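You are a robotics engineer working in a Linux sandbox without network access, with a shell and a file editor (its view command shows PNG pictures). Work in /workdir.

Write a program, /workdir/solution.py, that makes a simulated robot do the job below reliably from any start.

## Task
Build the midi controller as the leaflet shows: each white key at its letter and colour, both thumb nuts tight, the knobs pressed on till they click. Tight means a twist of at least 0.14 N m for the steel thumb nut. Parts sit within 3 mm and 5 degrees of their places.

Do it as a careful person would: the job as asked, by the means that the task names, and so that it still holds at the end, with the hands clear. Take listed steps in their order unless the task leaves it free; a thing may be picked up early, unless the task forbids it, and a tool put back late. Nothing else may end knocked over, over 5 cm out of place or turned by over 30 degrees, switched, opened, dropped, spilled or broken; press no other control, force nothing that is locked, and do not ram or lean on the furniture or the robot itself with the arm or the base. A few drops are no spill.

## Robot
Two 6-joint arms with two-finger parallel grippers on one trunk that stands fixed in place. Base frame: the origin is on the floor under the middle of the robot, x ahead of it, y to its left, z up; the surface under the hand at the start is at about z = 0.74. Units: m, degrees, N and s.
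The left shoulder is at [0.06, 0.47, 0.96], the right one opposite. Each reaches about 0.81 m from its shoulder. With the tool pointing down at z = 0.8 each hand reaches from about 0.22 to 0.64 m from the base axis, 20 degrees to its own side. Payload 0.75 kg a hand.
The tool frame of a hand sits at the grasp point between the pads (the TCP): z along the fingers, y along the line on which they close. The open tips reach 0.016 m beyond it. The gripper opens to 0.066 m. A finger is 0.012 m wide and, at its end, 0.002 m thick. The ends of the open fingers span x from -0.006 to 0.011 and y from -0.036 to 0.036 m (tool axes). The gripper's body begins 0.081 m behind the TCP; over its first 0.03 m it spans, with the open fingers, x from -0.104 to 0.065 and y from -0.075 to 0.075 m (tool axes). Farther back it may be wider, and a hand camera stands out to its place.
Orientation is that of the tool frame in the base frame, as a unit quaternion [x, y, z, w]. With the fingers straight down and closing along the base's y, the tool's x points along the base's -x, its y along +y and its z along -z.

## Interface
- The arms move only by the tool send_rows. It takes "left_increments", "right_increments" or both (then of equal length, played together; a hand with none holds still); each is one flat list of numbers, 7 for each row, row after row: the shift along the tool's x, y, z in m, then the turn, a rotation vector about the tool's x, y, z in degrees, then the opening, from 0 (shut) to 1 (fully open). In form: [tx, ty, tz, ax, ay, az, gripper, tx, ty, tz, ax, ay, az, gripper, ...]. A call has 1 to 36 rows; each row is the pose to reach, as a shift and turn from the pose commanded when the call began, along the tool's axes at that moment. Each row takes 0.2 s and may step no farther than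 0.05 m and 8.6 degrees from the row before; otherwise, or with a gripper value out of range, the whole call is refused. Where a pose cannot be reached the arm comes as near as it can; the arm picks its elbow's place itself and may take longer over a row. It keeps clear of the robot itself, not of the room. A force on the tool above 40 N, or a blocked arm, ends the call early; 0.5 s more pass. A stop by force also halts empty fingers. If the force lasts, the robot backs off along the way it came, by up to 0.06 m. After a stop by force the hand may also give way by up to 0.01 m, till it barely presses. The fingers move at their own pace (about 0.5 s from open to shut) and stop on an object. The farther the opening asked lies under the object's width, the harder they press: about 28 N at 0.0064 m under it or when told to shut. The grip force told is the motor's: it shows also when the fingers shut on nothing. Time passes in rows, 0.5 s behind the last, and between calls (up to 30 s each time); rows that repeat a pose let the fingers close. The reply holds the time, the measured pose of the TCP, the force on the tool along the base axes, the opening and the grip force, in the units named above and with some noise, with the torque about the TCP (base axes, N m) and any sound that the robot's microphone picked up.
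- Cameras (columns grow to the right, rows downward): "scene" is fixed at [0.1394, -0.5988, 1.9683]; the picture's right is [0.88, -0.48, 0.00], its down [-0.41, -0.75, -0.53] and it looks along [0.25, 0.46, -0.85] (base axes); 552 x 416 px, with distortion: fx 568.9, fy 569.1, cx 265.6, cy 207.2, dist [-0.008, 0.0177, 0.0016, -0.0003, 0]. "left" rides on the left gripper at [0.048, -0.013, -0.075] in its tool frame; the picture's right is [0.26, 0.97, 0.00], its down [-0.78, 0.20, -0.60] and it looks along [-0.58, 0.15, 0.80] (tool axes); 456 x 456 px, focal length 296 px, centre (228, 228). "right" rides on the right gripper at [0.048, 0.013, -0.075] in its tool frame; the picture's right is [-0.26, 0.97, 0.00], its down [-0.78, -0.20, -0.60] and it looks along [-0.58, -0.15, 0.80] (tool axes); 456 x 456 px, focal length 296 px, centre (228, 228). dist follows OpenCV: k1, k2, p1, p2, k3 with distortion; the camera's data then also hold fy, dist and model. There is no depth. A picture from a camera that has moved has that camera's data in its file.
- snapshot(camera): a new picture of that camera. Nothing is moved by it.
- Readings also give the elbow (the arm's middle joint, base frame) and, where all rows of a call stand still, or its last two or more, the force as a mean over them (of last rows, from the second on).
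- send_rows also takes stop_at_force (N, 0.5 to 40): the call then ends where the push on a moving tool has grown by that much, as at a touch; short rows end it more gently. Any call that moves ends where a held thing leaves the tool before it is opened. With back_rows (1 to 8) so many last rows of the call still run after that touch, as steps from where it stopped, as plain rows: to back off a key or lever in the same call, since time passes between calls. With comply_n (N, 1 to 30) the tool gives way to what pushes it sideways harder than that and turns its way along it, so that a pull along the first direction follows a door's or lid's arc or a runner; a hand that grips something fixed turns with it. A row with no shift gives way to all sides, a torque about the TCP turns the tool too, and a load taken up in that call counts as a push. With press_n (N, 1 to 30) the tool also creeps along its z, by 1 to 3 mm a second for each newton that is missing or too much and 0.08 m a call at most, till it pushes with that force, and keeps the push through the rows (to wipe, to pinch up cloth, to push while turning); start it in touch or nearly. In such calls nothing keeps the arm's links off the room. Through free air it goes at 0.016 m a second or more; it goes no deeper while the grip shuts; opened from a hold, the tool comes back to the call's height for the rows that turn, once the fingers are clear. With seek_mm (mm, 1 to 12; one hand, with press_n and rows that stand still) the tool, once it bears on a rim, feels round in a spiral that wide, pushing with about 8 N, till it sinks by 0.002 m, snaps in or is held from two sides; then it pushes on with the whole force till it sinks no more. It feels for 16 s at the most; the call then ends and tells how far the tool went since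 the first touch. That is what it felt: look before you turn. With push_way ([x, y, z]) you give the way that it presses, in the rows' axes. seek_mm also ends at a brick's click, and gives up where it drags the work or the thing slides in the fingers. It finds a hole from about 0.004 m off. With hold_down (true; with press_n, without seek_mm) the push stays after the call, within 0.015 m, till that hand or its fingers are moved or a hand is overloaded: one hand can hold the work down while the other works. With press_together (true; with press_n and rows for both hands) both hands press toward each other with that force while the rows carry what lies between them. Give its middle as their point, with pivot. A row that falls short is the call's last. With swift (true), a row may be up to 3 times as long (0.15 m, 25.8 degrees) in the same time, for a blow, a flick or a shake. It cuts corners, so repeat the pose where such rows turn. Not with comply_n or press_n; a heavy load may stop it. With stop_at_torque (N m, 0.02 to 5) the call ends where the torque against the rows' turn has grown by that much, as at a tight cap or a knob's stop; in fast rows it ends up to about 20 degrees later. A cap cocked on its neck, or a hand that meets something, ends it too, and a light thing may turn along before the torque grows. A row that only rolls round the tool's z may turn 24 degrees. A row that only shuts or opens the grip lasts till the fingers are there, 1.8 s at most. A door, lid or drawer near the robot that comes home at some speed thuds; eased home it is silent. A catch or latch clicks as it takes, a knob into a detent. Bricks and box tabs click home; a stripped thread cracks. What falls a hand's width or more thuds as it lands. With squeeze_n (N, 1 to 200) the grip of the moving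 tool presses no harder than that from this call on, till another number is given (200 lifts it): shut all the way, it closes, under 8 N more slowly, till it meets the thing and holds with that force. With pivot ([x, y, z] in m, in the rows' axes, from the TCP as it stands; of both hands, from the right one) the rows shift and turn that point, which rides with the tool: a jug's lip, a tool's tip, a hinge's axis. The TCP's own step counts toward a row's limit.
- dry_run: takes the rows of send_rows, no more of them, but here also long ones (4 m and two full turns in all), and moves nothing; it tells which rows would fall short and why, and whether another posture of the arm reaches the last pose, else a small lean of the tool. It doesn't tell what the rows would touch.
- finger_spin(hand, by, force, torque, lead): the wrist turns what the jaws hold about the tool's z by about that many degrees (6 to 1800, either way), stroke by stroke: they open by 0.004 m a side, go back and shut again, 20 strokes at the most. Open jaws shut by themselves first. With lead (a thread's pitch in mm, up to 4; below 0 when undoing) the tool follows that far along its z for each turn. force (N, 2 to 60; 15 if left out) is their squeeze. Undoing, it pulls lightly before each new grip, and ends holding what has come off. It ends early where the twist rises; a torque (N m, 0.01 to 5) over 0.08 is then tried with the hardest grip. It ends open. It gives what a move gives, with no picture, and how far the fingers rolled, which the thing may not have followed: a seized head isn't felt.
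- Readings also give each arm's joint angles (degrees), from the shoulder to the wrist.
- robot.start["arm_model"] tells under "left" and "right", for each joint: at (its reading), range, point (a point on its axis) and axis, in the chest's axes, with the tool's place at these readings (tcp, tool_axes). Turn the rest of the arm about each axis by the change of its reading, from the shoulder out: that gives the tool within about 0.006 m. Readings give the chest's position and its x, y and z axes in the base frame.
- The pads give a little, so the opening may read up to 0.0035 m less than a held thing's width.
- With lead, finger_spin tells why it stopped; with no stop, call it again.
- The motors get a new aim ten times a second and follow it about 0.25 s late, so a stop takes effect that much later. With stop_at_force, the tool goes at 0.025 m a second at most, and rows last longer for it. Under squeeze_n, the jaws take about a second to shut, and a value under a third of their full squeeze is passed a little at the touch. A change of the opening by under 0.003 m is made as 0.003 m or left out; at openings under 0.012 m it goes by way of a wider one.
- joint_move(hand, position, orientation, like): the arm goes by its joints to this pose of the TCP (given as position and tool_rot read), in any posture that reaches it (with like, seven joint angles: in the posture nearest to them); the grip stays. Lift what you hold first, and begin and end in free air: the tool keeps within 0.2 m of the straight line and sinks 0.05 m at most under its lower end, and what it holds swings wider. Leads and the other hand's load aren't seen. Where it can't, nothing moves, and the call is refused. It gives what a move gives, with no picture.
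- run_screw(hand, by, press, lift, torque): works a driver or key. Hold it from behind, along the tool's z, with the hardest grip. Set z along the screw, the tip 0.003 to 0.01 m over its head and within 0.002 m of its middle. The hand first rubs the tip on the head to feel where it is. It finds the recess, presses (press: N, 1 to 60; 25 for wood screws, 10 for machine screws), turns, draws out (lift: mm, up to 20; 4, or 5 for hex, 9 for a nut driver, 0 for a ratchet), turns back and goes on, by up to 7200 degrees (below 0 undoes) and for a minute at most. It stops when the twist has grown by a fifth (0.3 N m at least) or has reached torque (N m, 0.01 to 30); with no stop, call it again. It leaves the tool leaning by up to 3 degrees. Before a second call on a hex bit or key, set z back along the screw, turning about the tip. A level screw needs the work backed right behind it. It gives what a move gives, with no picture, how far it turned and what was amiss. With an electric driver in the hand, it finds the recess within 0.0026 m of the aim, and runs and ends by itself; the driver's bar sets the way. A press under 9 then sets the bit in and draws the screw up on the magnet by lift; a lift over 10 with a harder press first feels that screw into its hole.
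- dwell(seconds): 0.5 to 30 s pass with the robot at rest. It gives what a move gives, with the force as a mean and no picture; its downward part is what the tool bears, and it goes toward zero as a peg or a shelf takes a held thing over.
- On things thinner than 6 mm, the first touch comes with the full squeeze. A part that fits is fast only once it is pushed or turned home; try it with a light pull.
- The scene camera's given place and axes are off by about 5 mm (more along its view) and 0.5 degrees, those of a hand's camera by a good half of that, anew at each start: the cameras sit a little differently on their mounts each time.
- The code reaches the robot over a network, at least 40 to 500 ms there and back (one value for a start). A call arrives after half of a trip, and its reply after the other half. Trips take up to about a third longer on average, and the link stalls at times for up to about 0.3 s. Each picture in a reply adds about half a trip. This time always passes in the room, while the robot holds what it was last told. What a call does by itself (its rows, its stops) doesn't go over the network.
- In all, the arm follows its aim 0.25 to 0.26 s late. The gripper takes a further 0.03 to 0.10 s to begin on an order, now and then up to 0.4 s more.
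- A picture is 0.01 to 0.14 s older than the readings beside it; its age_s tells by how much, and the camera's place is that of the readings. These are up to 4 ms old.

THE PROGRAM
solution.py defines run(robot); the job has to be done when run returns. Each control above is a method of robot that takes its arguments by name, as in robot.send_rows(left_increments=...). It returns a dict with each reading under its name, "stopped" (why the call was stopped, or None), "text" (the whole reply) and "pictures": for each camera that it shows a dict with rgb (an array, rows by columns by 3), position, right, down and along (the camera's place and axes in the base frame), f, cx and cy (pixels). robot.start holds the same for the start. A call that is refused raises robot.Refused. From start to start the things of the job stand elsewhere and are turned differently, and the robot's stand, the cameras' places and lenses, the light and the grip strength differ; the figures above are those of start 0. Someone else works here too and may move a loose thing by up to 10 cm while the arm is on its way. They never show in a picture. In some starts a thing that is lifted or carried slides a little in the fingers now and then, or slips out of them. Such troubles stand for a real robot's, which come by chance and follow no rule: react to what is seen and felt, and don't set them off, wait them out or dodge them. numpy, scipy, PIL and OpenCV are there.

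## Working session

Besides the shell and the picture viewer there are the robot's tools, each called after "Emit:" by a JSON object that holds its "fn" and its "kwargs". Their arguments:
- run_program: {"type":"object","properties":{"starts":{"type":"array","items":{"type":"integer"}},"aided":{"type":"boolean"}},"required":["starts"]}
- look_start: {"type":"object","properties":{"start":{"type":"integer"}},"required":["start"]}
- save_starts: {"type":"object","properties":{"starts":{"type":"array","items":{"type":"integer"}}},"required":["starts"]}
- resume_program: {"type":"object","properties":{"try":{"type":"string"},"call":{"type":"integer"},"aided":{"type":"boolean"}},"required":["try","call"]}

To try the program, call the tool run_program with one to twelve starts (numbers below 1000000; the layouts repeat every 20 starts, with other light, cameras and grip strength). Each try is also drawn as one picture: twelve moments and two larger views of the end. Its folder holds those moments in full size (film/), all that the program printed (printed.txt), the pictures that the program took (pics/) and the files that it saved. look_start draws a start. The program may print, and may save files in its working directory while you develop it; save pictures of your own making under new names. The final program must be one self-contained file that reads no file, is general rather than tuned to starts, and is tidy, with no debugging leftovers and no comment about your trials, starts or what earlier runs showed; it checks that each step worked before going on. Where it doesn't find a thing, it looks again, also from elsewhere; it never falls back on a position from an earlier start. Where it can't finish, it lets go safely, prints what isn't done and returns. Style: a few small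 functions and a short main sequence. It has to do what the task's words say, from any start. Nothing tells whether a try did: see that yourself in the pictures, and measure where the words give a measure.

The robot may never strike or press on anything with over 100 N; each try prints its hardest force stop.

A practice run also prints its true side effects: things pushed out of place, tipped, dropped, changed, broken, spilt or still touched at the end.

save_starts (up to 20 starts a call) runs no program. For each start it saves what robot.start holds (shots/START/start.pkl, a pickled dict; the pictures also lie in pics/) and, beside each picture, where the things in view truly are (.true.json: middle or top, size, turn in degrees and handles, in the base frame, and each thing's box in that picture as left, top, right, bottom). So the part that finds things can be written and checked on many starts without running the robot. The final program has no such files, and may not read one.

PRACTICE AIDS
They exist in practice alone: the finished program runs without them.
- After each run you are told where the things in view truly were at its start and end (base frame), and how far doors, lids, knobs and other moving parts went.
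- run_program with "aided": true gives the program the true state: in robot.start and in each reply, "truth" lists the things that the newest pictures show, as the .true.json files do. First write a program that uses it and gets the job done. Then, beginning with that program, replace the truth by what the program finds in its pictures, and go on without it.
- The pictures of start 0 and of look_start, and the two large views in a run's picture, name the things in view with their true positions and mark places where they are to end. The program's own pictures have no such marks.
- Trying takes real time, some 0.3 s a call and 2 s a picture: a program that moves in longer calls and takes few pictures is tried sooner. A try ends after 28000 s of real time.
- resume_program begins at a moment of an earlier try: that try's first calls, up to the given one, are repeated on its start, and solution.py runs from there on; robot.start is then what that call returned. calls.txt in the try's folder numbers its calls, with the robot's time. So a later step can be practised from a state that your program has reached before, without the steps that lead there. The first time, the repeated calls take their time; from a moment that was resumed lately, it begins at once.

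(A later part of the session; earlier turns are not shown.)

Emit:
{"fn": "run_program", "kwargs": {"starts": [9,10,11,16,12,18,8,14,17,0,19,5], "aided": true}}

```text
start 9: the program ran to its end; ended at 1633 s after 1097 calls; force stops 0; side effects: none; picture: runs/028_start9/film.png
truly, at the start (base frame, m): contact strip middle [0.4, -0.25, 0.762], turned -90.0 degrees; low c key middle [0.517, 0.253, 0.756], turned -90.0 degrees; black key middle [0.508, -0.157, 0.761], turned 96.0 degrees; d key middle [0.352, 0.201, 0.756], turned -90.0 degrees; black key middle [0.515, -0.211, 0.761], turned -90.0 degrees; e key middle [0.517, 0.149, 0.756], turned -90.0 degrees; f key middle [0.386, 0.374, 0.754], turned -165.0 degrees; black key middle [0.515, -0.252, 0.761], turned -90.0 degrees; g key middle [0.352, 0.149, 0.756], turned -90.0 degrees; black key middle [0.515, -0.293, 0.761], turned -90.0 degrees; a key middle [0.54, 0.2, 0.756], turned 97.0 degrees; black key middle [0.399, -0.455, 0.752], turned -8.0 degrees; b key middle [0.352, 0.253, 0.756], turned -90.0 degrees; high c key middle [0.561, 0.372, 0.753], turned 145.0 degrees; control rail middle [0.317, -0.01, 0.768], turned -90.0 degrees; steel thumb nut middle [0.305, -0.177, 0.757], turned 169.0 degrees
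truly, at the end (base frame, m): contact strip middle [0.452, -0.013, 0.764], turned 90.0 degrees; low c key middle [0.473, 0.07, 0.776], turned -90.0 degrees; black key middle [0.508, -0.158, 0.761], turned 96.0 degrees; d key middle [0.37, 0.019, 0.776], turned -102.0 degrees; black key middle [0.515, -0.211, 0.761], turned -90.0 degrees; e key middle [0.502, 0.141, 0.756], turned -95.0 degrees; f key middle [0.387, 0.374, 0.753], turned -164.0 degrees; black key middle [0.515, -0.252, 0.761], turned -90.0 degrees; g key middle [0.352, 0.149, 0.756], turned -90.0 degrees; black key middle [0.515, -0.293, 0.761], turned -90.0 degrees; a key middle [0.54, 0.2, 0.756], turned 97.0 degrees; black key middle [0.399, -0.455, 0.752], turned -8.0 degrees; b key middle [0.352, 0.253, 0.756], turned -90.0 degrees; high c key middle [0.56, 0.373, 0.753], turned 144.0 degrees; control rail middle [0.317, -0.011, 0.768], turned -90.0 degrees; steel thumb nut middle [0.305, -0.177, 0.757], turned 169.0 degrees
DROP contact strip case
contact strip: injected
  ok contact strip 62
DROP C key up
C key: injected
C key: the fingers missed
  ok C key 96
DROP D key hover
D key: injected
D key: the D key is not held as it seemed
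D key: the fingers missed
D key: the fingers missed
D key: the fingers missed
D key: the fingers missed
D key: the fingers missed
D key: the fingers missed
D key: the fingers missed
  FAILED D key Stuck('the D key would not go in')
DROP E key case
E key: injected
E key: the fingers missed
E key: the fingers missed
E key: the E key does not go down
E key: the E key does not go down
E key: the E key does not go down
E key: the E key does not go down
E key: the E key does not go down
over

start 10: the program ran to its end; ended at 2108 s after 1138 calls; force stops 0; side effects: none; picture: runs/028_start10/film.png
truly, at the start (base frame, m): contact strip middle [0.5, -0.2, 0.762], turned -90.0 degrees; low c key middle [0.617, 0.303, 0.756], turned -90.0 degrees; black key middle [0.644, -0.123, 0.761], turned -100.0 degrees; d key middle [0.452, 0.251, 0.756], turned -90.0 degrees; black key middle [0.615, -0.161, 0.761], turned -90.0 degrees; e key middle [0.617, 0.199, 0.756], turned -90.0 degrees; f key middle [0.45, 0.419, 0.753], turned -49.0 degrees; black key middle [0.615, -0.202, 0.761], turned -90.0 degrees; g key middle [0.452, 0.199, 0.756], turned -90.0 degrees; black key middle [0.615, -0.243, 0.761], turned -90.0 degrees; a key middle [0.617, 0.251, 0.756], turned -90.0 degrees; black key middle [0.637, -0.315, 0.761], turned -180.0 degrees; b key middle [0.452, 0.303, 0.756], turned -90.0 degrees; high c key middle [0.607, 0.387, 0.756], turned -99.0 degrees; control rail middle [0.417, 0.04, 0.768], turned -90.0 degrees; steel thumb nut middle [0.425, -0.123, 0.757], turned -90.0 degrees
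truly, at the end (base frame, m): contact strip middle [0.517, 0.043, 0.764], turned 93.0 degrees; low c key middle [0.532, 0.125, 0.776], turned -87.0 degrees; black key middle [0.564, 0.025, 0.792], turned -87.0 degrees; d key middle [0.533, 0.101, 0.776], turned -87.0 degrees; black key middle [0.56, 0.048, 0.781], turned -88.0 degrees; e key middle [0.535, 0.079, 0.776], turned -87.0 degrees; f key middle [0.536, 0.055, 0.776], turned -87.0 degrees; black key middle [0.558, 0.089, 0.781], turned -87.0 degrees; g key middle [0.537, 0.032, 0.776], turned -87.0 degrees; black key middle [0.615, -0.243, 0.761], turned -90.0 degrees; a key middle [0.538, 0.009, 0.776], turned -87.0 degrees; black key middle [0.556, 0.117, 0.781], turned -88.0 degrees; b key middle [0.54, -0.015, 0.776], turned -87.0 degrees; high c key middle [0.541, -0.038, 0.776], turned -87.0 degrees; control rail middle [0.434, 0.518, 0.751], turned 58.0 degrees; steel thumb nut middle [0.425, -0.123, 0.757], turned -90.0 degrees
DROP contact strip up
contact strip: injected
  ok contact strip 110
DROP C key hover
C key: injected
  ok C key 34
D key: stopped in row 4 (left hand): the held thing left the tool; the commanded pose is now the measured one
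  ok D key 56
DROP E key way
E key: injected
  ok E key 86
DROP F key case
F key: injected
  ok F key 64
DROP G key lift
G key: injected
G key: the fingers missed
  ok G key 80
DROP A key case
A key: injected
  ok A key 57
DROP B key hover
B key: injected
  ok B key 97
DROP high C key case
high C key: injected
  ok high C key 94
  ok C# key 73
  ok D# key 63
  ok F# key 86
G# key: the G# key does not seem to sit right
over

start 11: the program ran to its end; ended at 1976 s after 1081 calls; force stops 0; side effects: none; picture: runs/028_start11/film.png
truly, at the start (base frame, m): contact strip middle [0.45, -0.2, 0.762], turned -90.0 degrees; low c key middle [0.567, 0.303, 0.756], turned -90.0 degrees; black key middle [0.609, -0.111, 0.761], turned 100.0 degrees; d key middle [0.402, 0.251, 0.756], turned -90.0 degrees; black key middle [0.565, -0.161, 0.761], turned -90.0 degrees; e key middle [0.567, 0.199, 0.756], turned -90.0 degrees; f key middle [0.423, 0.396, 0.756], turned -47.0 degrees; black key middle [0.565, -0.202, 0.761], turned -90.0 degrees; g key middle [0.402, 0.199, 0.756], turned -90.0 degrees; black key middle [0.565, -0.243, 0.761], turned -90.0 degrees; a key middle [0.567, 0.251, 0.756], turned -90.0 degrees; black key middle [0.642, -0.372, 0.752], turned -56.0 degrees; b key middle [0.402, 0.303, 0.756], turned -90.0 degrees; high c key middle [0.563, 0.427, 0.753], turned -136.0 degrees; control rail middle [0.367, 0.04, 0.768], turned -90.0 degrees; steel thumb nut middle [0.4, -0.134, 0.757], turned -172.0 degrees
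truly, at the end (base frame, m): contact strip middle [0.465, 0.043, 0.764], turned 92.0 degrees; low c key middle [0.511, 0.175, 0.756], turned -89.0 degrees; black key middle [0.505, 0.117, 0.781], turned -88.0 degrees; d key middle [0.483, 0.103, 0.776], turned -88.0 degrees; black key middle [0.565, -0.161, 0.761], turned -90.0 degrees; e key middle [0.484, 0.079, 0.776], turned -88.0 degrees; f key middle [0.485, 0.056, 0.776], turned -88.0 degrees; black key middle [0.565, -0.202, 0.761], turned -90.0 degrees; g key middle [0.486, 0.032, 0.776], turned -88.0 degrees; black key middle [0.565, -0.243, 0.761], turned -90.0 degrees; a key middle [0.487, 0.008, 0.776], turned -88.0 degrees; black key middle [0.642, -0.372, 0.752], turned -56.0 degrees; b key middle [0.488, -0.014, 0.776], turned -88.0 degrees; high c key middle [0.489, -0.038, 0.776], turned -88.0 degrees; control rail middle [0.416, -0.4, 0.751], turned -27.0 degrees; steel thumb nut middle [0.4, -0.134, 0.757], turned -172.0 degrees
DROP contact strip hover
contact strip: injected
  ok contact strip 70
DROP C key case
C key: injected
C key: there is no way to bring the C key to its place
C key: there is no way to bring the C key to its place
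C key: there is no way to bring the C key to its place
C key: there is no way to bring the C key to its place
C key: there is no way to bring the C key to its place
C key: there is no way to bring the C key to its place
C key: there is no way to bring the C key to its place
C key: there is no way to bring the C key to its place
C key: there is no way to bring the C key to its place
C key: there is no way to bring the C key to its place
C key: there is no way to bring the C key to its place
  FAILED C key Stuck('the C key would not go in')
DROP D key way
D key: injected
  ok D key 63
DROP E key case
E key: injected
  ok E key 63
DROP F key lift
F key: injected
  ok F key 63
DROP G key case
G key: injected
  ok G key 66
A key: the fingers missed
DROP A key hover
A key: injected
  ok A key 99
DROP B key case
B key: injected
  ok B key 76
DROP high C key up
high C key: injected
high C key: the fingers missed
high C key: the fingers missed
  ok high C key 189
  ok C# key 65
over

start 16: the program ran to its end; ended at 2003 s after 1095 calls; force stops 0; side effects: none; picture: runs/028_start16/film.png
truly, at the start (base frame, m): contact strip middle [0.4, -0.25, 0.762], turned -90.0 degrees; low c key middle [0.516, 0.244, 0.756], turned 89.0 degrees; black key middle [0.515, -0.17, 0.761], turned -90.0 degrees; d key middle [0.352, 0.201, 0.756], turned -90.0 degrees; black key middle [0.515, -0.211, 0.761], turned -90.0 degrees; e key middle [0.517, 0.149, 0.756], turned -90.0 degrees; f key middle [0.39, 0.441, 0.747], turned -88.0 degrees; black key middle [0.558, -0.241, 0.761], turned 88.0 degrees; g key middle [0.352, 0.149, 0.756], turned -90.0 degrees; black key middle [0.515, -0.293, 0.761], turned -90.0 degrees; a key middle [0.517, 0.201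, 0.756], turned -90.0 degrees; black key middle [0.593, -0.444, 0.752], turned 167.0 degrees; b key middle [0.352, 0.253, 0.756], turned -90.0 degrees; high c key middle [0.498, 0.347, 0.756], turned -30.0 degrees; control rail middle [0.317, -0.01, 0.768], turned -90.0 degrees; steel thumb nut middle [0.283, -0.175, 0.757], turned 75.0 degrees
truly, at the end (base frame, m): contact strip middle [0.452, -0.011, 0.764], turned 90.0 degrees; low c key middle [0.472, 0.072, 0.776], turned -90.0 degrees; black key middle [0.495, -0.007, 0.781], turned -90.0 degrees; d key middle [0.472, 0.048, 0.776], turned -90.0 degrees; black key middle [0.495, -0.034, 0.781], turned -89.0 degrees; e key middle [0.472, 0.025, 0.776], turned -90.0 degrees; f key middle [0.472, 0.001, 0.776], turned -90.0 degrees; black key middle [0.496, 0.034, 0.781], turned -90.0 degrees; g key middle [0.472, -0.022, 0.776], turned -90.0 degrees; black key middle [0.496, -0.061, 0.781], turned -90.0 degrees; a key middle [0.359, -0.061, 0.756], turned 175.0 degrees; black key middle [0.496, 0.062, 0.781], turned -90.0 degrees; b key middle [0.472, -0.068, 0.776], turned -90.0 degrees; high c key middle [0.472, -0.092, 0.776], turned -90.0 degrees; control rail middle [0.317, -0.01, 0.768], turned -90.0 degrees; steel thumb nut middle [0.283, -0.175, 0.757], turned 75.0 degrees
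DROP contact strip case
contact strip: injected
  ok contact strip 80
DROP C key hover
C key: injected
C key: the fingers missed
C key: the fingers missed
  ok C key 177
DROP D key case
D key: injected
  ok D key 66
DROP E key up
E key: injected
  ok E key 61
F key: stopped in row 5 (left hand): the held thing left the tool; the commanded pose is now the measured one
  ok F key 64
DROP G key case
G key: injected
  ok G key 65
DROP A key way
A key: injected
  FAILED A key Stuck('there is no room to put the A key down')
DROP B key case
B key: injected
  ok B key 104
DROP high C key lift
high C key: injected
  ok high C key 86
  ok C# key 58
  ok D# key 70
  ok F# key 36
  ok G# key 31
  ok A# key 30
over

start 12: the program ran to its end; ended at 2153 s after 1085 calls; force stops 0; side effects: none; picture: runs/028_start12/film.png
truly, at the start (base frame, m): contact strip middle [0.5, -0.2, 0.762], turned -90.0 degrees; low c key middle [0.617, 0.303, 0.756], turned -90.0 degrees; black key middle [0.615, -0.12, 0.761], turned -90.0 degrees; d key middle [0.452, 0.251, 0.756], turned -90.0 degrees; black key middle [0.615, -0.161, 0.761], turned -90.0 degrees; e key middle [0.617, 0.199, 0.756], turned -90.0 degrees; f key middle [0.408, 0.384, 0.756], turned 54.0 degrees; black key middle [0.624, -0.208, 0.761], turned 94.0 degrees; g key middle [0.452, 0.199, 0.756], turned -90.0 degrees; black key middle [0.615, -0.243, 0.761], turned -90.0 degrees; a key middle [0.617, 0.251, 0.756], turned -90.0 degrees; black key middle [0.614, -0.288, 0.761], turned 103.0 degrees; b key middle [0.452, 0.303, 0.756], turned -90.0 degrees; high c key middle [0.603, 0.429, 0.753], turned -24.0 degrees; control rail middle [0.417, 0.04, 0.768], turned -90.0 degrees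; steel thumb nut middle [0.371, -0.137, 0.757], turned -173.0 degrees
truly, at the end (base frame, m): contact strip middle [0.509, -0.201, 0.762], turned -97.0 degrees; low c key middle [0.617, 0.303, 0.756], turned -90.0 degrees; black key middle [0.61, -0.126, 0.761], turned -90.0 degrees; d key middle [0.452, 0.251, 0.756], turned -90.0 degrees; black key middle [0.615, -0.161, 0.761], turned -90.0 degrees; e key middle [0.617, 0.199, 0.756], turned -90.0 degrees; f key middle [0.408, 0.384, 0.756], turned 53.0 degrees; black key middle [0.393, 0.029, 0.761], turned 179.0 degrees; g key middle [0.452, 0.199, 0.756], turned -90.0 degrees; black key middle [0.629, -0.233, 0.761], turned -104.0 degrees; a key middle [0.617, 0.251, 0.756], turned -90.0 degrees; black key middle [0.403, -0.062, 0.761], turned -136.0 degrees; b key middle [0.452, 0.303, 0.756], turned -90.0 degrees; high c key middle [0.599, 0.432, 0.753], turned -27.0 degrees; control rail middle [0.443, 0.507, 0.751], turned 133.0 degrees; steel thumb nut middle [0.371, -0.135, 0.757], turned -173.0 degrees
DROP A# key up
A# key: injected
  ok A# key 35
DROP right thumb nut way
right thumb nut: injected
right thumb nut: the fingers missed
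right thumb nut: the fingers missed
right thumb nut: the fingers missed
right thumb nut: the fingers missed
right thumb nut: the right thumb nut is not where it was
right thumb nut: the fingers missed
right thumb nut: the fingers missed
right thumb nut: the fingers missed
right thumb nut: the right thumb nut is not where it was
right thumb nut: the fingers missed
right thumb nut: the fingers missed
  FAILED right thumb nut Stuck('the right thumb nut would not go in')
DROP C# key lift
C# key: injected
C# key: it found no way there; nothing moved
C# key: the C# key is not where it was put
  ok C# key 199
green knob: the fingers missed
DROP green knob up
green knob: injected
  ok green knob 61
DROP D# key way
D# key: injected
D# key: it found no way there; nothing moved
D# key: the D# key is not where it was put
  ok D# key 169
DROP left thumb nut lift
left thumb nut: injected
  ok left thumb nut 31
DROP F# key up
F# key: injected
  ok F# key 39
over

start 18: the program ran to its end; ended at 1594 s after 867 calls; force stops 0; side effects: none; picture: runs/028_start18/film.png
truly, at the start (base frame, m): contact strip middle [0.45, -0.3, 0.762], turned -90.0 degrees; low c key middle [0.615, 0.204, 0.756], turned -99.0 degrees; black key middle [0.538, -0.21, 0.761], turned -79.0 degrees; d key middle [0.402, 0.151, 0.756], turned -90.0 degrees; black key middle [0.565, -0.261, 0.761], turned -90.0 degrees; e key middle [0.567, 0.099, 0.756], turned -90.0 degrees; f key middle [0.401, 0.356, 0.747], turned -110.0 degrees; black key middle [0.565, -0.302, 0.761], turned -90.0 degrees; g key middle [0.402, 0.099, 0.756], turned -90.0 degrees; black key middle [0.565, -0.343, 0.761], turned -90.0 degrees; a key middle [0.567, 0.151, 0.756], turned -90.0 degrees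; black key middle [0.563, -0.431, 0.746], turned 91.0 degrees; b key middle [0.402, 0.203, 0.756], turned -90.0 degrees; high c key middle [0.563, 0.332, 0.753], turned 163.0 degrees; control rail middle [0.367, -0.06, 0.768], turned -90.0 degrees; steel thumb nut middle [0.375, -0.223, 0.757], turned -90.0 degrees
truly, at the end (base frame, m): contact strip middle [0.45, -0.3, 0.762], turned -90.0 degrees; low c key middle [0.615, 0.204, 0.756], turned -99.0 degrees; black key middle [0.364, -0.015, 0.779], turned -102.0 degrees; d key middle [0.402, 0.151, 0.756], turned -90.0 degrees; black key middle [0.562, -0.15, 0.801], turned -91.0 degrees; e key middle [0.567, 0.099, 0.756], turned -90.0 degrees; f key middle [0.401, 0.356, 0.747], turned -110.0 degrees; black key middle [0.564, -0.302, 0.761], turned -90.0 degrees; g key middle [0.402, 0.099, 0.756], turned -90.0 degrees; black key middle [0.56, -0.344, 0.761], turned -91.0 degrees; a key middle [0.567, 0.151, 0.756], turned -90.0 degrees; black key middle [0.341, -0.04, 0.761], turned -164.0 degrees; b key middle [0.402, 0.203, 0.756], turned -90.0 degrees; high c key middle [0.561, 0.333, 0.753], turned 161.0 degrees; control rail middle [0.423, -0.469, 0.751], turned -14.0 degrees; steel thumb nut middle [0.375, -0.221, 0.757], turned -90.0 degrees
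A# key: it found no way there; nothing moved
A# key: it found no way there; nothing moved
A# key: it found no way there; nothing moved
DROP A# key up
A# key: injected
  ok A# key 183
DROP right thumb nut way
right thumb nut: injected
  ok right thumb nut 75
DROP C# key lift
C# key: injected
  ok C# key 31
DROP green knob up
green knob: injected
  ok green knob 22
DROP D# key way
D# key: injected
  ok D# key 30
DROP left thumb nut lift
left thumb nut: injected
  ok left thumb nut 25
DROP F# key up
F# key: injected
  ok F# key 24
DROP orange knob way
orange knob: injected
orange knob: there is no way to bring the orange knob to its place
orange knob: there is no way to bring the orange knob to its place
orange knob: there is no way to bring the orange knob to its place
orange knob: there is no way to bring the orange knob to its place
orange knob: there is no way to bring the orange knob to its place
orange knob: there is no way to bring the orange knob to its place
orange knob: there is no way to bring the orange knob to its place
orange knob: there is no way to bring the orange knob to its place
orange knob: there is no way to bring the orange knob to its place
orange knob: there is no way to bring the orange knob to its place
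orange knob: there is no way to bring the orange knob to its place
  FAILED orange knob Stuck('the orange knob would not go in')
DROP G# key lift
G# key: injected
G# key: the fingers missed
G# key: the fingers missed
G# key: the fingers missed
  FAILED G# key Stuck('there is no room to put the G# key down')

start 8: the program ran to its end; ended at 1241 s after 726 calls; force stops 0; side effects: mini knob0 on the floor; picture: runs/028_start8/film.png
truly, at the start (base frame, m): contact strip middle [0.45, -0.3, 0.762], turned -90.0 degrees; low c key middle [0.567, 0.203, 0.756], turned -90.0 degrees; black key middle [0.565, -0.22, 0.761], turned -90.0 degrees; d key middle [0.402, 0.151, 0.756], turned -90.0 degrees; black key middle [0.565, -0.261, 0.761], turned -90.0 degrees; e key middle [0.567, 0.099, 0.756], turned -90.0 degrees; f key middle [0.421, 0.31, 0.754], turned 138.0 degrees; black key middle [0.565, -0.302, 0.761], turned -90.0 degrees; g key middle [0.402, 0.099, 0.756], turned -90.0 degrees; black key middle [0.565, -0.343, 0.761], turned -90.0 degrees; a key middle [0.567, 0.151, 0.756], turned -90.0 degrees; black key middle [0.636, -0.486, 0.752], turned -73.0 degrees; b key middle [0.402, 0.203, 0.756], turned -90.0 degrees; high c key middle [0.567, 0.255, 0.756], turned -90.0 degrees; control rail middle [0.31, -0.044, 0.759], turned 89.0 degrees; steel thumb nut middle [0.294, -0.243, 0.75], turned 94.0 degrees
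truly, at the end (base frame, m): contact strip middle [0.457, -0.301, 0.762], turned -80.0 degrees; low c key middle [0.567, 0.203, 0.756], turned -90.0 degrees; black key middle [0.565, -0.221, 0.761], turned -90.0 degrees; black key middle [0.34, -0.037, 0.761], turned 1.0 degrees; e key middle [0.567, 0.099, 0.756], turned -90.0 degrees; f key middle [0.42, 0.311, 0.754], turned 137.0 degrees; black key middle [0.563, -0.303, 0.761], turned -90.0 degrees; g key middle [0.402, 0.099, 0.756], turned -90.0 degrees; black key middle [0.561, -0.284, 0.761], turned -90.0 degrees; a key middle [0.567, 0.151, 0.756], turned -90.0 degrees; black key middle [0.629, -0.488, 0.752], turned -72.0 degrees; b key middle [0.402, 0.203, 0.756], turned -90.0 degrees; high c key middle [0.567, 0.255, 0.756], turned -90.0 degrees; control rail middle [0.434, -0.475, 0.751], turned 1.0 degrees; steel thumb nut middle [0.381, -0.068, 0.757], turned -141.0 degrees; steel thumb nut middle [0.497, -0.194, 0.757], turned -170.0 degrees
DROP A# key lift
A# key: injected
  ok A# key 25
DROP right thumb nut up
right thumb nut: injected
  ok right thumb nut 58
DROP C# key way
C# key: injected
C# key: the fingers missed
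C# key: it found no way there; nothing moved
  ok C# key 142
DROP green knob lift
green knob: injected
green knob: the green knob does not seem to sit right
green knob: the green knob does not seem to sit right
  ok green knob 110
DROP D# key up
D# key: injected
  ok D# key 29
DROP left thumb nut way
left thumb nut: injected
  ok left thumb nut 24
DROP F# key lift
F# key: injected
  ok F# key 31
DROP orange knob up
orange knob: injected
  FAILED orange knob Stuck('the orange knob is not to be found')
DROP G# key way
G# key: injected
  ok G# key 24

start 14: the program ran to its end; ended at 1332 s after 667 calls; force stops 0; side effects: mini nut1 on the floor; picture: runs/028_start14/film.png
truly, at the start (base frame, m): contact strip middle [0.45, -0.2, 0.762], turned -90.0 degrees; low c key middle [0.567, 0.303, 0.756], turned -90.0 degrees; black key middle [0.565, -0.12, 0.761], turned -90.0 degrees; d key middle [0.402, 0.251, 0.756], turned -90.0 degrees; black key middle [0.565, -0.161, 0.761], turned -90.0 degrees; e key middle [0.567, 0.199, 0.756], turned -90.0 degrees; f key middle [0.494, 0.496, 0.747], turned -96.0 degrees; black key middle [0.623, -0.211, 0.761], turned -92.0 degrees; g key middle [0.402, 0.199, 0.756], turned -90.0 degrees; black key middle [0.565, -0.243, 0.761], turned -90.0 degrees; a key middle [0.567, 0.251, 0.756], turned -90.0 degrees; black key middle [0.609, -0.374, 0.752], turned -157.0 degrees; b key middle [0.402, 0.303, 0.756], turned -90.0 degrees; high c key middle [0.594, 0.381, 0.756], turned 122.0 degrees; control rail middle [0.367, 0.04, 0.768], turned -90.0 degrees; steel thumb nut middle [0.348, -0.119, 0.757], turned 92.0 degrees
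truly, at the end (base frame, m): contact strip middle [0.45, -0.2, 0.762], turned -90.0 degrees; low c key middle [0.567, 0.303, 0.756], turned -90.0 degrees; black key middle [0.35, 0.016, 0.761], turned -19.0 degrees; d key middle [0.402, 0.251, 0.756], turned -90.0 degrees; black key middle [0.564, -0.162, 0.761], turned -90.0 degrees; e key middle [0.567, 0.199, 0.756], turned -90.0 degrees; f key middle [0.494, 0.496, 0.747], turned -96.0 degrees; black key middle [0.621, -0.212, 0.761], turned -92.0 degrees; g key middle [0.402, 0.199, 0.756], turned -90.0 degrees; black key middle [0.563, -0.243, 0.761], turned -90.0 degrees; a key middle [0.567, 0.251, 0.756], turned -90.0 degrees; black key middle [0.603, -0.375, 0.752], turned -158.0 degrees; b key middle [0.402, 0.303, 0.756], turned -90.0 degrees; high c key middle [0.594, 0.381, 0.756], turned 122.0 degrees; control rail middle [0.427, 0.43, 0.751], turned 176.0 degrees; steel thumb nut middle [0.347, -0.119, 0.757], turned 87.0 degrees
DROP A# key lift
A# key: injected
  ok A# key 35
DROP right thumb nut up
right thumb nut: injected
  ok right thumb nut 29
DROP C# key way
C# key: injected
  ok C# key 33
DROP green knob lift
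green knob: injected
  ok green knob 31
DROP D# key up
D# key: injected
  ok D# key 31
left thumb nut: the fingers missed
  FAILED left thumb nut Stuck('the left thumb nut is not to be found')
DROP F# key lift
F# key: injected
  ok F# key 35
DROP orange knob up
orange knob: injected
  ok orange knob 30
DROP G# key way
G# key: injected
G# key: it found no way there; nothing moved
G# key: it found no way there; nothing moved
G# key: it found no way there; nothing moved
  ok G# key 166

start 17: the program ran to its end; ended at 1823 s after 1095 calls; force stops 1, the hardest at 40 N; side effects: none; picture: runs/028_start17/film.png
truly, at the start (base frame, m): contact strip middle [0.4, -0.3, 0.762], turned -90.0 degrees; low c key middle [0.517, 0.203, 0.756], turned -90.0 degrees; black key middle [0.493, -0.234, 0.761], turned 77.0 degrees; d key middle [0.352, 0.151, 0.756], turned -90.0 degrees; black key middle [0.584, -0.28, 0.761], turned -178.0 degrees; e key middle [0.517, 0.099, 0.756], turned -90.0 degrees; f key middle [0.381, 0.359, 0.747], turned 105.0 degrees; black key middle [0.515, -0.302, 0.761], turned -90.0 degrees; g key middle [0.352, 0.099, 0.756], turned -90.0 degrees; black key middle [0.498, -0.347, 0.761], turned -104.0 degrees; a key middle [0.517, 0.151, 0.756], turned -90.0 degrees; black key middle [0.641, -0.483, 0.752], turned -142.0 degrees; b key middle [0.352, 0.203, 0.756], turned -90.0 degrees; high c key middle [0.56, 0.352, 0.747], turned -139.0 degrees; control rail middle [0.317, -0.06, 0.768], turned -90.0 degrees; steel thumb nut middle [0.311, -0.278, 0.757], turned 176.0 degrees
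truly, at the end (base frame, m): contact strip middle [0.451, -0.06, 0.764], turned -90.0 degrees; low c key middle [0.471, 0.021, 0.776], turned -91.0 degrees; black key middle [0.494, -0.016, 0.781], turned -90.0 degrees; d key middle [0.471, -0.002, 0.776], turned -90.0 degrees; black key middle [0.495, 0.012, 0.781], turned -91.0 degrees; e key middle [0.471, -0.026, 0.776], turned -90.0 degrees; f key middle [0.471, -0.049, 0.776], turned -90.0 degrees; black key middle [0.494, -0.084, 0.781], turned -90.0 degrees; g key middle [0.471, -0.073, 0.776], turned -90.0 degrees; black key middle [0.495, -0.058, 0.781], turned -90.0 degrees; a key middle [0.471, -0.096, 0.776], turned -90.0 degrees; black key middle [0.494, -0.111, 0.781], turned -89.0 degrees; b key middle [0.47, -0.12, 0.776], turned -90.0 degrees; high c key middle [0.47, -0.143, 0.776], turned -90.0 degrees; control rail middle [0.528, -0.06, 0.8], turned -90.0 degrees; steel thumb nut middle [0.528, -0.167, 0.812], turned 7.0 degrees
  ok contact strip 35
C key: the fingers missed
  ok C key 65
  ok D key 28
  ok E key 37
  ok F key 34
  ok G key 33
  ok A key 56
  ok B key 58
  ok high C key 70
DROP C# key hover
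C# key: injected
  ok C# key 90
DROP D# key case
D# key: injected
  ok D# key 65
DROP F# key hover
F# key: injected
  ok F# key 30
DROP G# key case
G# key: injected
  ok G# key 83
A# key: the fingers missed
A# key: stopped in row 1 (right hand): the force on the tool passed its limit at 40 N (the readings are from after the stop); the commanded pose is now the measured one
DROP A# key hover
A# key: injected
  ok A# key 202
  ok control rail 41
  ok left thumb nut 27
  ok right thumb nut 26
over

start 0: the program ran to its end; ended at 2047 s after 1117 calls; force stops 0; side effects: none; picture: runs/028_start0/film.png
truly, at the start (base frame, m): contact strip middle [0.5, -0.2, 0.762], turned -90.0 degrees; low c key middle [0.627, 0.333, 0.756], turned 92.0 degrees; black key middle [0.615, -0.12, 0.761], turned -90.0 degrees; d key middle [0.452, 0.251, 0.756], turned -90.0 degrees; black key middle [0.615, -0.161, 0.761], turned -90.0 degrees; e key middle [0.617, 0.199, 0.756], turned -90.0 degrees; f key middle [0.404, 0.462, 0.747], turned 149.0 degrees; black key middle [0.615, -0.202, 0.761], turned -90.0 degrees; g key middle [0.452, 0.199, 0.756], turned -90.0 degrees; black key middle [0.615, -0.243, 0.761], turned -90.0 degrees; a key middle [0.62, 0.282, 0.756], turned -93.0 degrees; black key middle [0.626, -0.295, 0.761], turned -60.0 degrees; b key middle [0.452, 0.303, 0.756], turned -90.0 degrees; high c key middle [0.619, 0.397, 0.754], turned 82.0 degrees; control rail middle [0.417, 0.04, 0.768], turned -90.0 degrees; steel thumb nut middle [0.459, -0.129, 0.757], turned -44.0 degrees
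truly, at the end (base frame, m): contact strip middle [0.519, 0.044, 0.764], turned -87.0 degrees; low c key middle [0.534, 0.127, 0.776], turned -87.0 degrees; black key middle [0.56, 0.091, 0.781], turned -87.0 degrees; d key middle [0.535, 0.104, 0.776], turned -87.0 degrees; black key middle [0.562, 0.05, 0.781], turned -87.0 degrees; e key middle [0.537, 0.081, 0.776], turned -87.0 degrees; f key middle [0.538, 0.058, 0.776], turned -87.0 degrees; black key middle [0.563, 0.023, 0.781], turned -86.0 degrees; g key middle [0.539, 0.034, 0.776], turned -87.0 degrees; black key middle [0.565, -0.003, 0.781], turned -86.0 degrees; a key middle [0.541, 0.01, 0.776], turned -87.0 degrees; black key middle [0.558, 0.119, 0.781], turned -87.0 degrees; b key middle [0.542, -0.013, 0.776], turned -87.0 degrees; high c key middle [0.543, -0.036, 0.776], turned -87.0 degrees; control rail middle [0.596, 0.05, 0.8], turned -87.0 degrees; steel thumb nut middle [0.459, -0.129, 0.757], turned -43.0 degrees
  ok contact strip 50
  ok C key 37
  ok D key 31
  ok E key 33
  ok F key 38
  ok G key 35
  ok A key 38
  ok B key 84
high C key: the high C key is not where it was
  ok high C key 105
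DROP C# key case
C# key: injected
  ok C# key 100
DROP D# key hover
D# key: injected
  ok D# key 95
DROP F# key case
F# key: injected
  ok F# key 96
DROP G# key hover
G# key: injected
  ok G# key 71
DROP A# key case
A# key: injected
  ok A# key 109
  ok control rail 49
over

start 19: the program ran to its end; ended at 409 s after 314 calls; force stops 0; side effects: mini rail on the floor; picture: runs/028_start19/film.png
truly, at the start (base frame, m): contact strip middle [0.4, -0.3, 0.762], turned -90.0 degrees; low c key middle [0.517, 0.203, 0.756], turned -90.0 degrees; black key middle [0.545, -0.222, 0.761], turned -90.0 degrees; d key middle [0.352, 0.151, 0.756], turned -90.0 degrees; black key middle [0.525, -0.255, 0.761], turned 92.0 degrees; e key middle [0.517, 0.099, 0.756], turned -90.0 degrees; f key middle [0.382, 0.289, 0.757], turned 136.0 degrees; black key middle [0.515, -0.302, 0.761], turned -90.0 degrees; g key middle [0.352, 0.099, 0.756], turned -90.0 degrees; black key middle [0.515, -0.343, 0.761], turned -90.0 degrees; a key middle [0.517, 0.151, 0.756], turned -90.0 degrees; black key middle [0.604, -0.473, 0.752], turned -54.0 degrees; b key middle [0.352, 0.203, 0.756], turned -90.0 degrees; high c key middle [0.533, 0.303, 0.754], turned -61.0 degrees; control rail middle [0.317, -0.06, 0.768], turned -90.0 degrees; steel thumb nut middle [0.277, -0.268, 0.757], turned -3.0 degrees
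truly, at the end (base frame, m): contact strip middle [0.4, -0.3, 0.762], turned -90.0 degrees; low c key middle [0.517, 0.203, 0.756], turned -90.0 degrees; black key middle [0.545, -0.222, 0.761], turned -90.0 degrees; d key middle [0.352, 0.151, 0.756], turned -90.0 degrees; black key middle [0.525, -0.255, 0.761], turned 92.0 degrees; e key middle [0.517, 0.099, 0.756], turned -90.0 degrees; f key middle [0.382, 0.289, 0.757], turned 136.0 degrees; g key middle [0.352, 0.099, 0.756], turned -90.0 degrees; a key middle [0.517, 0.151, 0.756], turned -90.0 degrees; black key middle [0.604, -0.473, 0.752], turned -54.0 degrees; b key middle [0.352, 0.203, 0.756], turned -90.0 degrees; high c key middle [0.533, 0.303, 0.754], turned -61.0 degrees; control rail middle [-0.132, 0.279, 0.027], turned -37.0 degrees; steel thumb nut middle [0.277, -0.268, 0.757], turned -3.0 degrees; orange knob middle [0.321, -0.311, 0.757], turned 11.0 degrees; green knob middle [0.267, -0.353, 0.757], turned -21.0 degrees
1
orange knob: 1.0757575757575757 is not a number from 0 to 1
orange knob: 1.0757575757575757 is not a number from 0 to 1
orange knob: 1.0757575757575757 is not a number from 0 to 1
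orange knob: 1.0757575757575757 is not a number from 0 to 1
orange knob: 1.0757575757575757 is not a number from 0 to 1
orange knob: 1.0757575757575757 is not a number from 0 to 1
orange knob: 1.0757575757575757 is not a number from 0 to 1
orange knob: 1.0757575757575757 is not a number from 0 to 1
orange knob: 1.0757575757575757 is not a number from 0 to 1
orange knob: 1.0757575757575757 is not a number from 0 to 1
orange knob: 1.0757575757575757 is not a number from 0 to 1
orange knob: 1.0757575757575757 is not a number from 0 to 1
orange knob: 1.0757575757575757 is not a number from 0 to 1
orange knob: 1.0757575757575757 is not a number from 0 to 1
orange knob: 1.0757575757575757 is not a number from 0 to 1
orange knob: 1.0757575757575757 is not a number from 0 to 1
  FAILED orange knob Stuck('the orange knob would not go in')
green knob: 1.0757575757575757 is not a number from 0 to 1
green knob: 1.0757575757575757 is not a number from 0 to 1
green knob: 1.0757575757575757 is not a number from 0 to 1
green knob: 1.0757575757575757 is not a number from 0 to 1
green knob: 1.0757575757575757 is not a number from 0 to 1
green knob: 1.0757575757575757 is not a number from 0 to 1
green knob: 1.0757575757575757 is not a number from 0 to 1
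green knob: 1.0757575757575757 is not a number from 0 to 1
green knob: 1.0757575757575757 is not a number from 0 to 1
green knob: 1.0757575757575757 is not a number from 0 to 1
green knob: 1.0757575757575757 is not a number from 0 to 1
green knob: 1.0757575757575757 is not a number from 0 to 1
green knob: 1.0757575757575757 is not a number from 0 to 1
green knob: 1.0757575757575757 is not a number from 0 to 1
green knob: 1.0757575757575757 is not a number from 0 to 1
green knob: 1.0757575757575757 is not a number from 0 to 1
green knob: 1.0757575757575757 is not a number from 0 to 1
green knob: 1.0757575757575757 is not a number from 0 to 1
green knob: 1.0757575757575757 is not a number from 0 to 1
green knob: 1.0757575757575757 is not a number from 0 to 1
green knob: 1.0757575757575757 is not a number from 0 to 1
green knob: 1.0757575757575757 is not a number from 0 to 1
green knob: 1.0757575757575757 is not a number from 0 to 1
green knob: 1.0757575757575757 is not a number from 0 to 1
  FAILED green knob Stuck('the green knob would not go in')

start 5: the program ran to its end; ended at 2048 s after 1086 calls; force stops 0; side effects: none; picture: runs/028_start5/film.png
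truly, at the start (base frame, m): contact strip middle [0.4, -0.2, 0.762], turned -90.0 degrees; low c key middle [0.517, 0.303, 0.756], turned -90.0 degrees; black key middle [0.515, -0.12, 0.761], turned -90.0 degrees; d key middle [0.352, 0.251, 0.756], turned -90.0 degrees; black key middle [0.517, -0.172, 0.761], turned 91.0 degrees; e key middle [0.517, 0.199, 0.756], turned -90.0 degrees; f key middle [0.347, 0.429, 0.753], turned 151.0 degrees; black key middle [0.515, -0.202, 0.761], turned -90.0 degrees; g key middle [0.352, 0.199, 0.756], turned -90.0 degrees; black key middle [0.515, -0.243, 0.761], turned -90.0 degrees; a key middle [0.524, 0.257, 0.756], turned -81.0 degrees; black key middle [0.494, -0.422, 0.752], turned 37.0 degrees; b key middle [0.352, 0.303, 0.756], turned -90.0 degrees; high c key middle [0.514, 0.441, 0.753], turned 165.0 degrees; control rail middle [0.317, 0.04, 0.768], turned -90.0 degrees; steel thumb nut middle [0.325, -0.123, 0.757], turned -90.0 degrees
truly, at the end (base frame, m): contact strip middle [0.4, -0.2, 0.762], turned -90.0 degrees; low c key middle [0.517, 0.303, 0.756], turned -90.0 degrees; black key middle [0.519, -0.121, 0.755], turned 65.0 degrees; d key middle [0.352, 0.251, 0.756], turned -90.0 degrees; black key middle [0.517, -0.171, 0.761], turned 91.0 degrees; e key middle [0.517, 0.199, 0.756], turned -90.0 degrees; f key middle [0.347, 0.429, 0.753], turned 151.0 degrees; black key middle [0.515, -0.202, 0.761], turned -90.0 degrees; g key middle [0.352, 0.199, 0.756], turned -90.0 degrees; black key middle [0.515, -0.243, 0.761], turned -90.0 degrees; a key middle [0.524, 0.257, 0.756], turned -81.0 degrees; black key middle [0.494, -0.422, 0.752], turned 37.0 degrees; b key middle [0.352, 0.303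, 0.756], turned -90.0 degrees; high c key middle [0.514, 0.441, 0.753], turned 165.0 degrees; control rail middle [0.577, 0.048, 0.76], turned -90.0 degrees; steel thumb nut middle [0.531, -0.065, 0.812], turned -74.0 degrees
DROP control rail up
control rail: injected
DROP control rail hover
control rail: injected
control rail: the fingers missed
control rail: the fingers missed
control rail: there is no way to bring the control rail to its place
control rail: there is no way to bring the control rail to its place
  FAILED control rail Stuck('the control rail is not to be found')
left thumb nut: the left thumb nut is not where it was
DROP left thumb nut case
left thumb nut: injected
  ok left thumb nut 79
DROP right thumb nut hover
right thumb nut: injected
right thumb nut: the fingers missed
right thumb nut: the fingers missed
right thumb nut: the right thumb nut is not where it was
right thumb nut: the fingers missed
  ok right thumb nut 187
DROP orange knob hover
orange knob: injected
orange knob: the orange knob does not seem to sit right
orange knob: the orange knob does not seem to sit right
orange knob: the fingers missed
orange knob: the fingers missed
orange knob: the fingers missed
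orange knob: the fingers missed
orange knob: the fingers missed
orange knob: the orange knob is no longer in the fingers
orange knob: the orange knob does not seem to sit right
orange knob: the orange knob does not seem to sit right
orange knob: there is no way to bring the orange knob to its place
  FAILED orange knob Stuck('the orange knob would not go in')
DROP green knob case
green knob: injected
over
```

```bash
cd /workdir; ls; wc -l src/*; ls dev | head -100; cat dev/mk.sh; cat dev/lg.sh
```

```text
__pycache__
dev
pics
runs
shots
solution.py
src
src_v1
src_v2
src_v3
src_v4
src_v5
src_v6
src_v7
start0
v
   78 src/a_geometry.py
  244 src/b_vision.py
   39 src/c_kinematics.py
  206 src/d_kit.py
  228 src/e_arm.py
  333 src/f_find.py
  249 src/g_bench.py
  131 src/h_plan.py
  178 src/i_hands.py
  103 src/j_fasten.py
  140 src/k_job.py
 1929 total
a1.py
a2.py
a3.py
a4.py
a5.py
a6.py
b1.pkl
b1.py
b2.py
b3.py
b4.py
b5.py
b6.py
b7.py
b8.py
b9.py
base.py
bench0.pkl
bench1.pkl
bench13.pkl
bench14.pkl
bench15.pkl
bench18.pkl
bench2.pkl
bench4.pkl
bench6.pkl
bench8.pkl
c1.py
c2.py
c3.py
c4.py
c5.py
c6.py
c7.py
c8.py
cal.pkl
casem.py
d1.py
d2.py
d3.py
d4.py
d5.py
d6.py
devtools.py
ds.py
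e1.py
e2.py
e3.py
e4.py
e5.py
e6.py
ed.py
exp.py
f1.py
f2.py
fake.py
jm.py
k1.py
k2.py
k3.py
k4.py
k5.py
k6.py
k7.py
kin.py
lg.sh
lib.py
m1.py
m2.py
m3.py
m4.py
m5.py
m6.py
m7.py
mk.sh
mkr.sh
mont.py
p1.py
plot.py
py
q1.py
q2.py
res.py
s1.py
s2.py
s3.py
sh.py
state.py
state1.py
state2.py
t1.py
t10.py
t2.py
t3.py
t4.py
t5.py
t6.py
t7.py
t8.py
t9.py
#!/bin/bash
# usage: mk.sh main.py  -> solution.py from src/*.py (without the z_ main) plus main
cd /workdir; cat src/[a-y]_*.py dev/devtools.py "$1" > solution.py; python3 -m py_compile solution.py
#!/bin/bash
# lg.sh run from to
sed -n "/$2/,/$3/p" /workdir/runs/$1/log.txt | sed -E 's/array//g; s/np.float64//g; s/ +/ /g; s/\[ /[/g' | cut -c1-${5:-140} | head -${4:-60}
```

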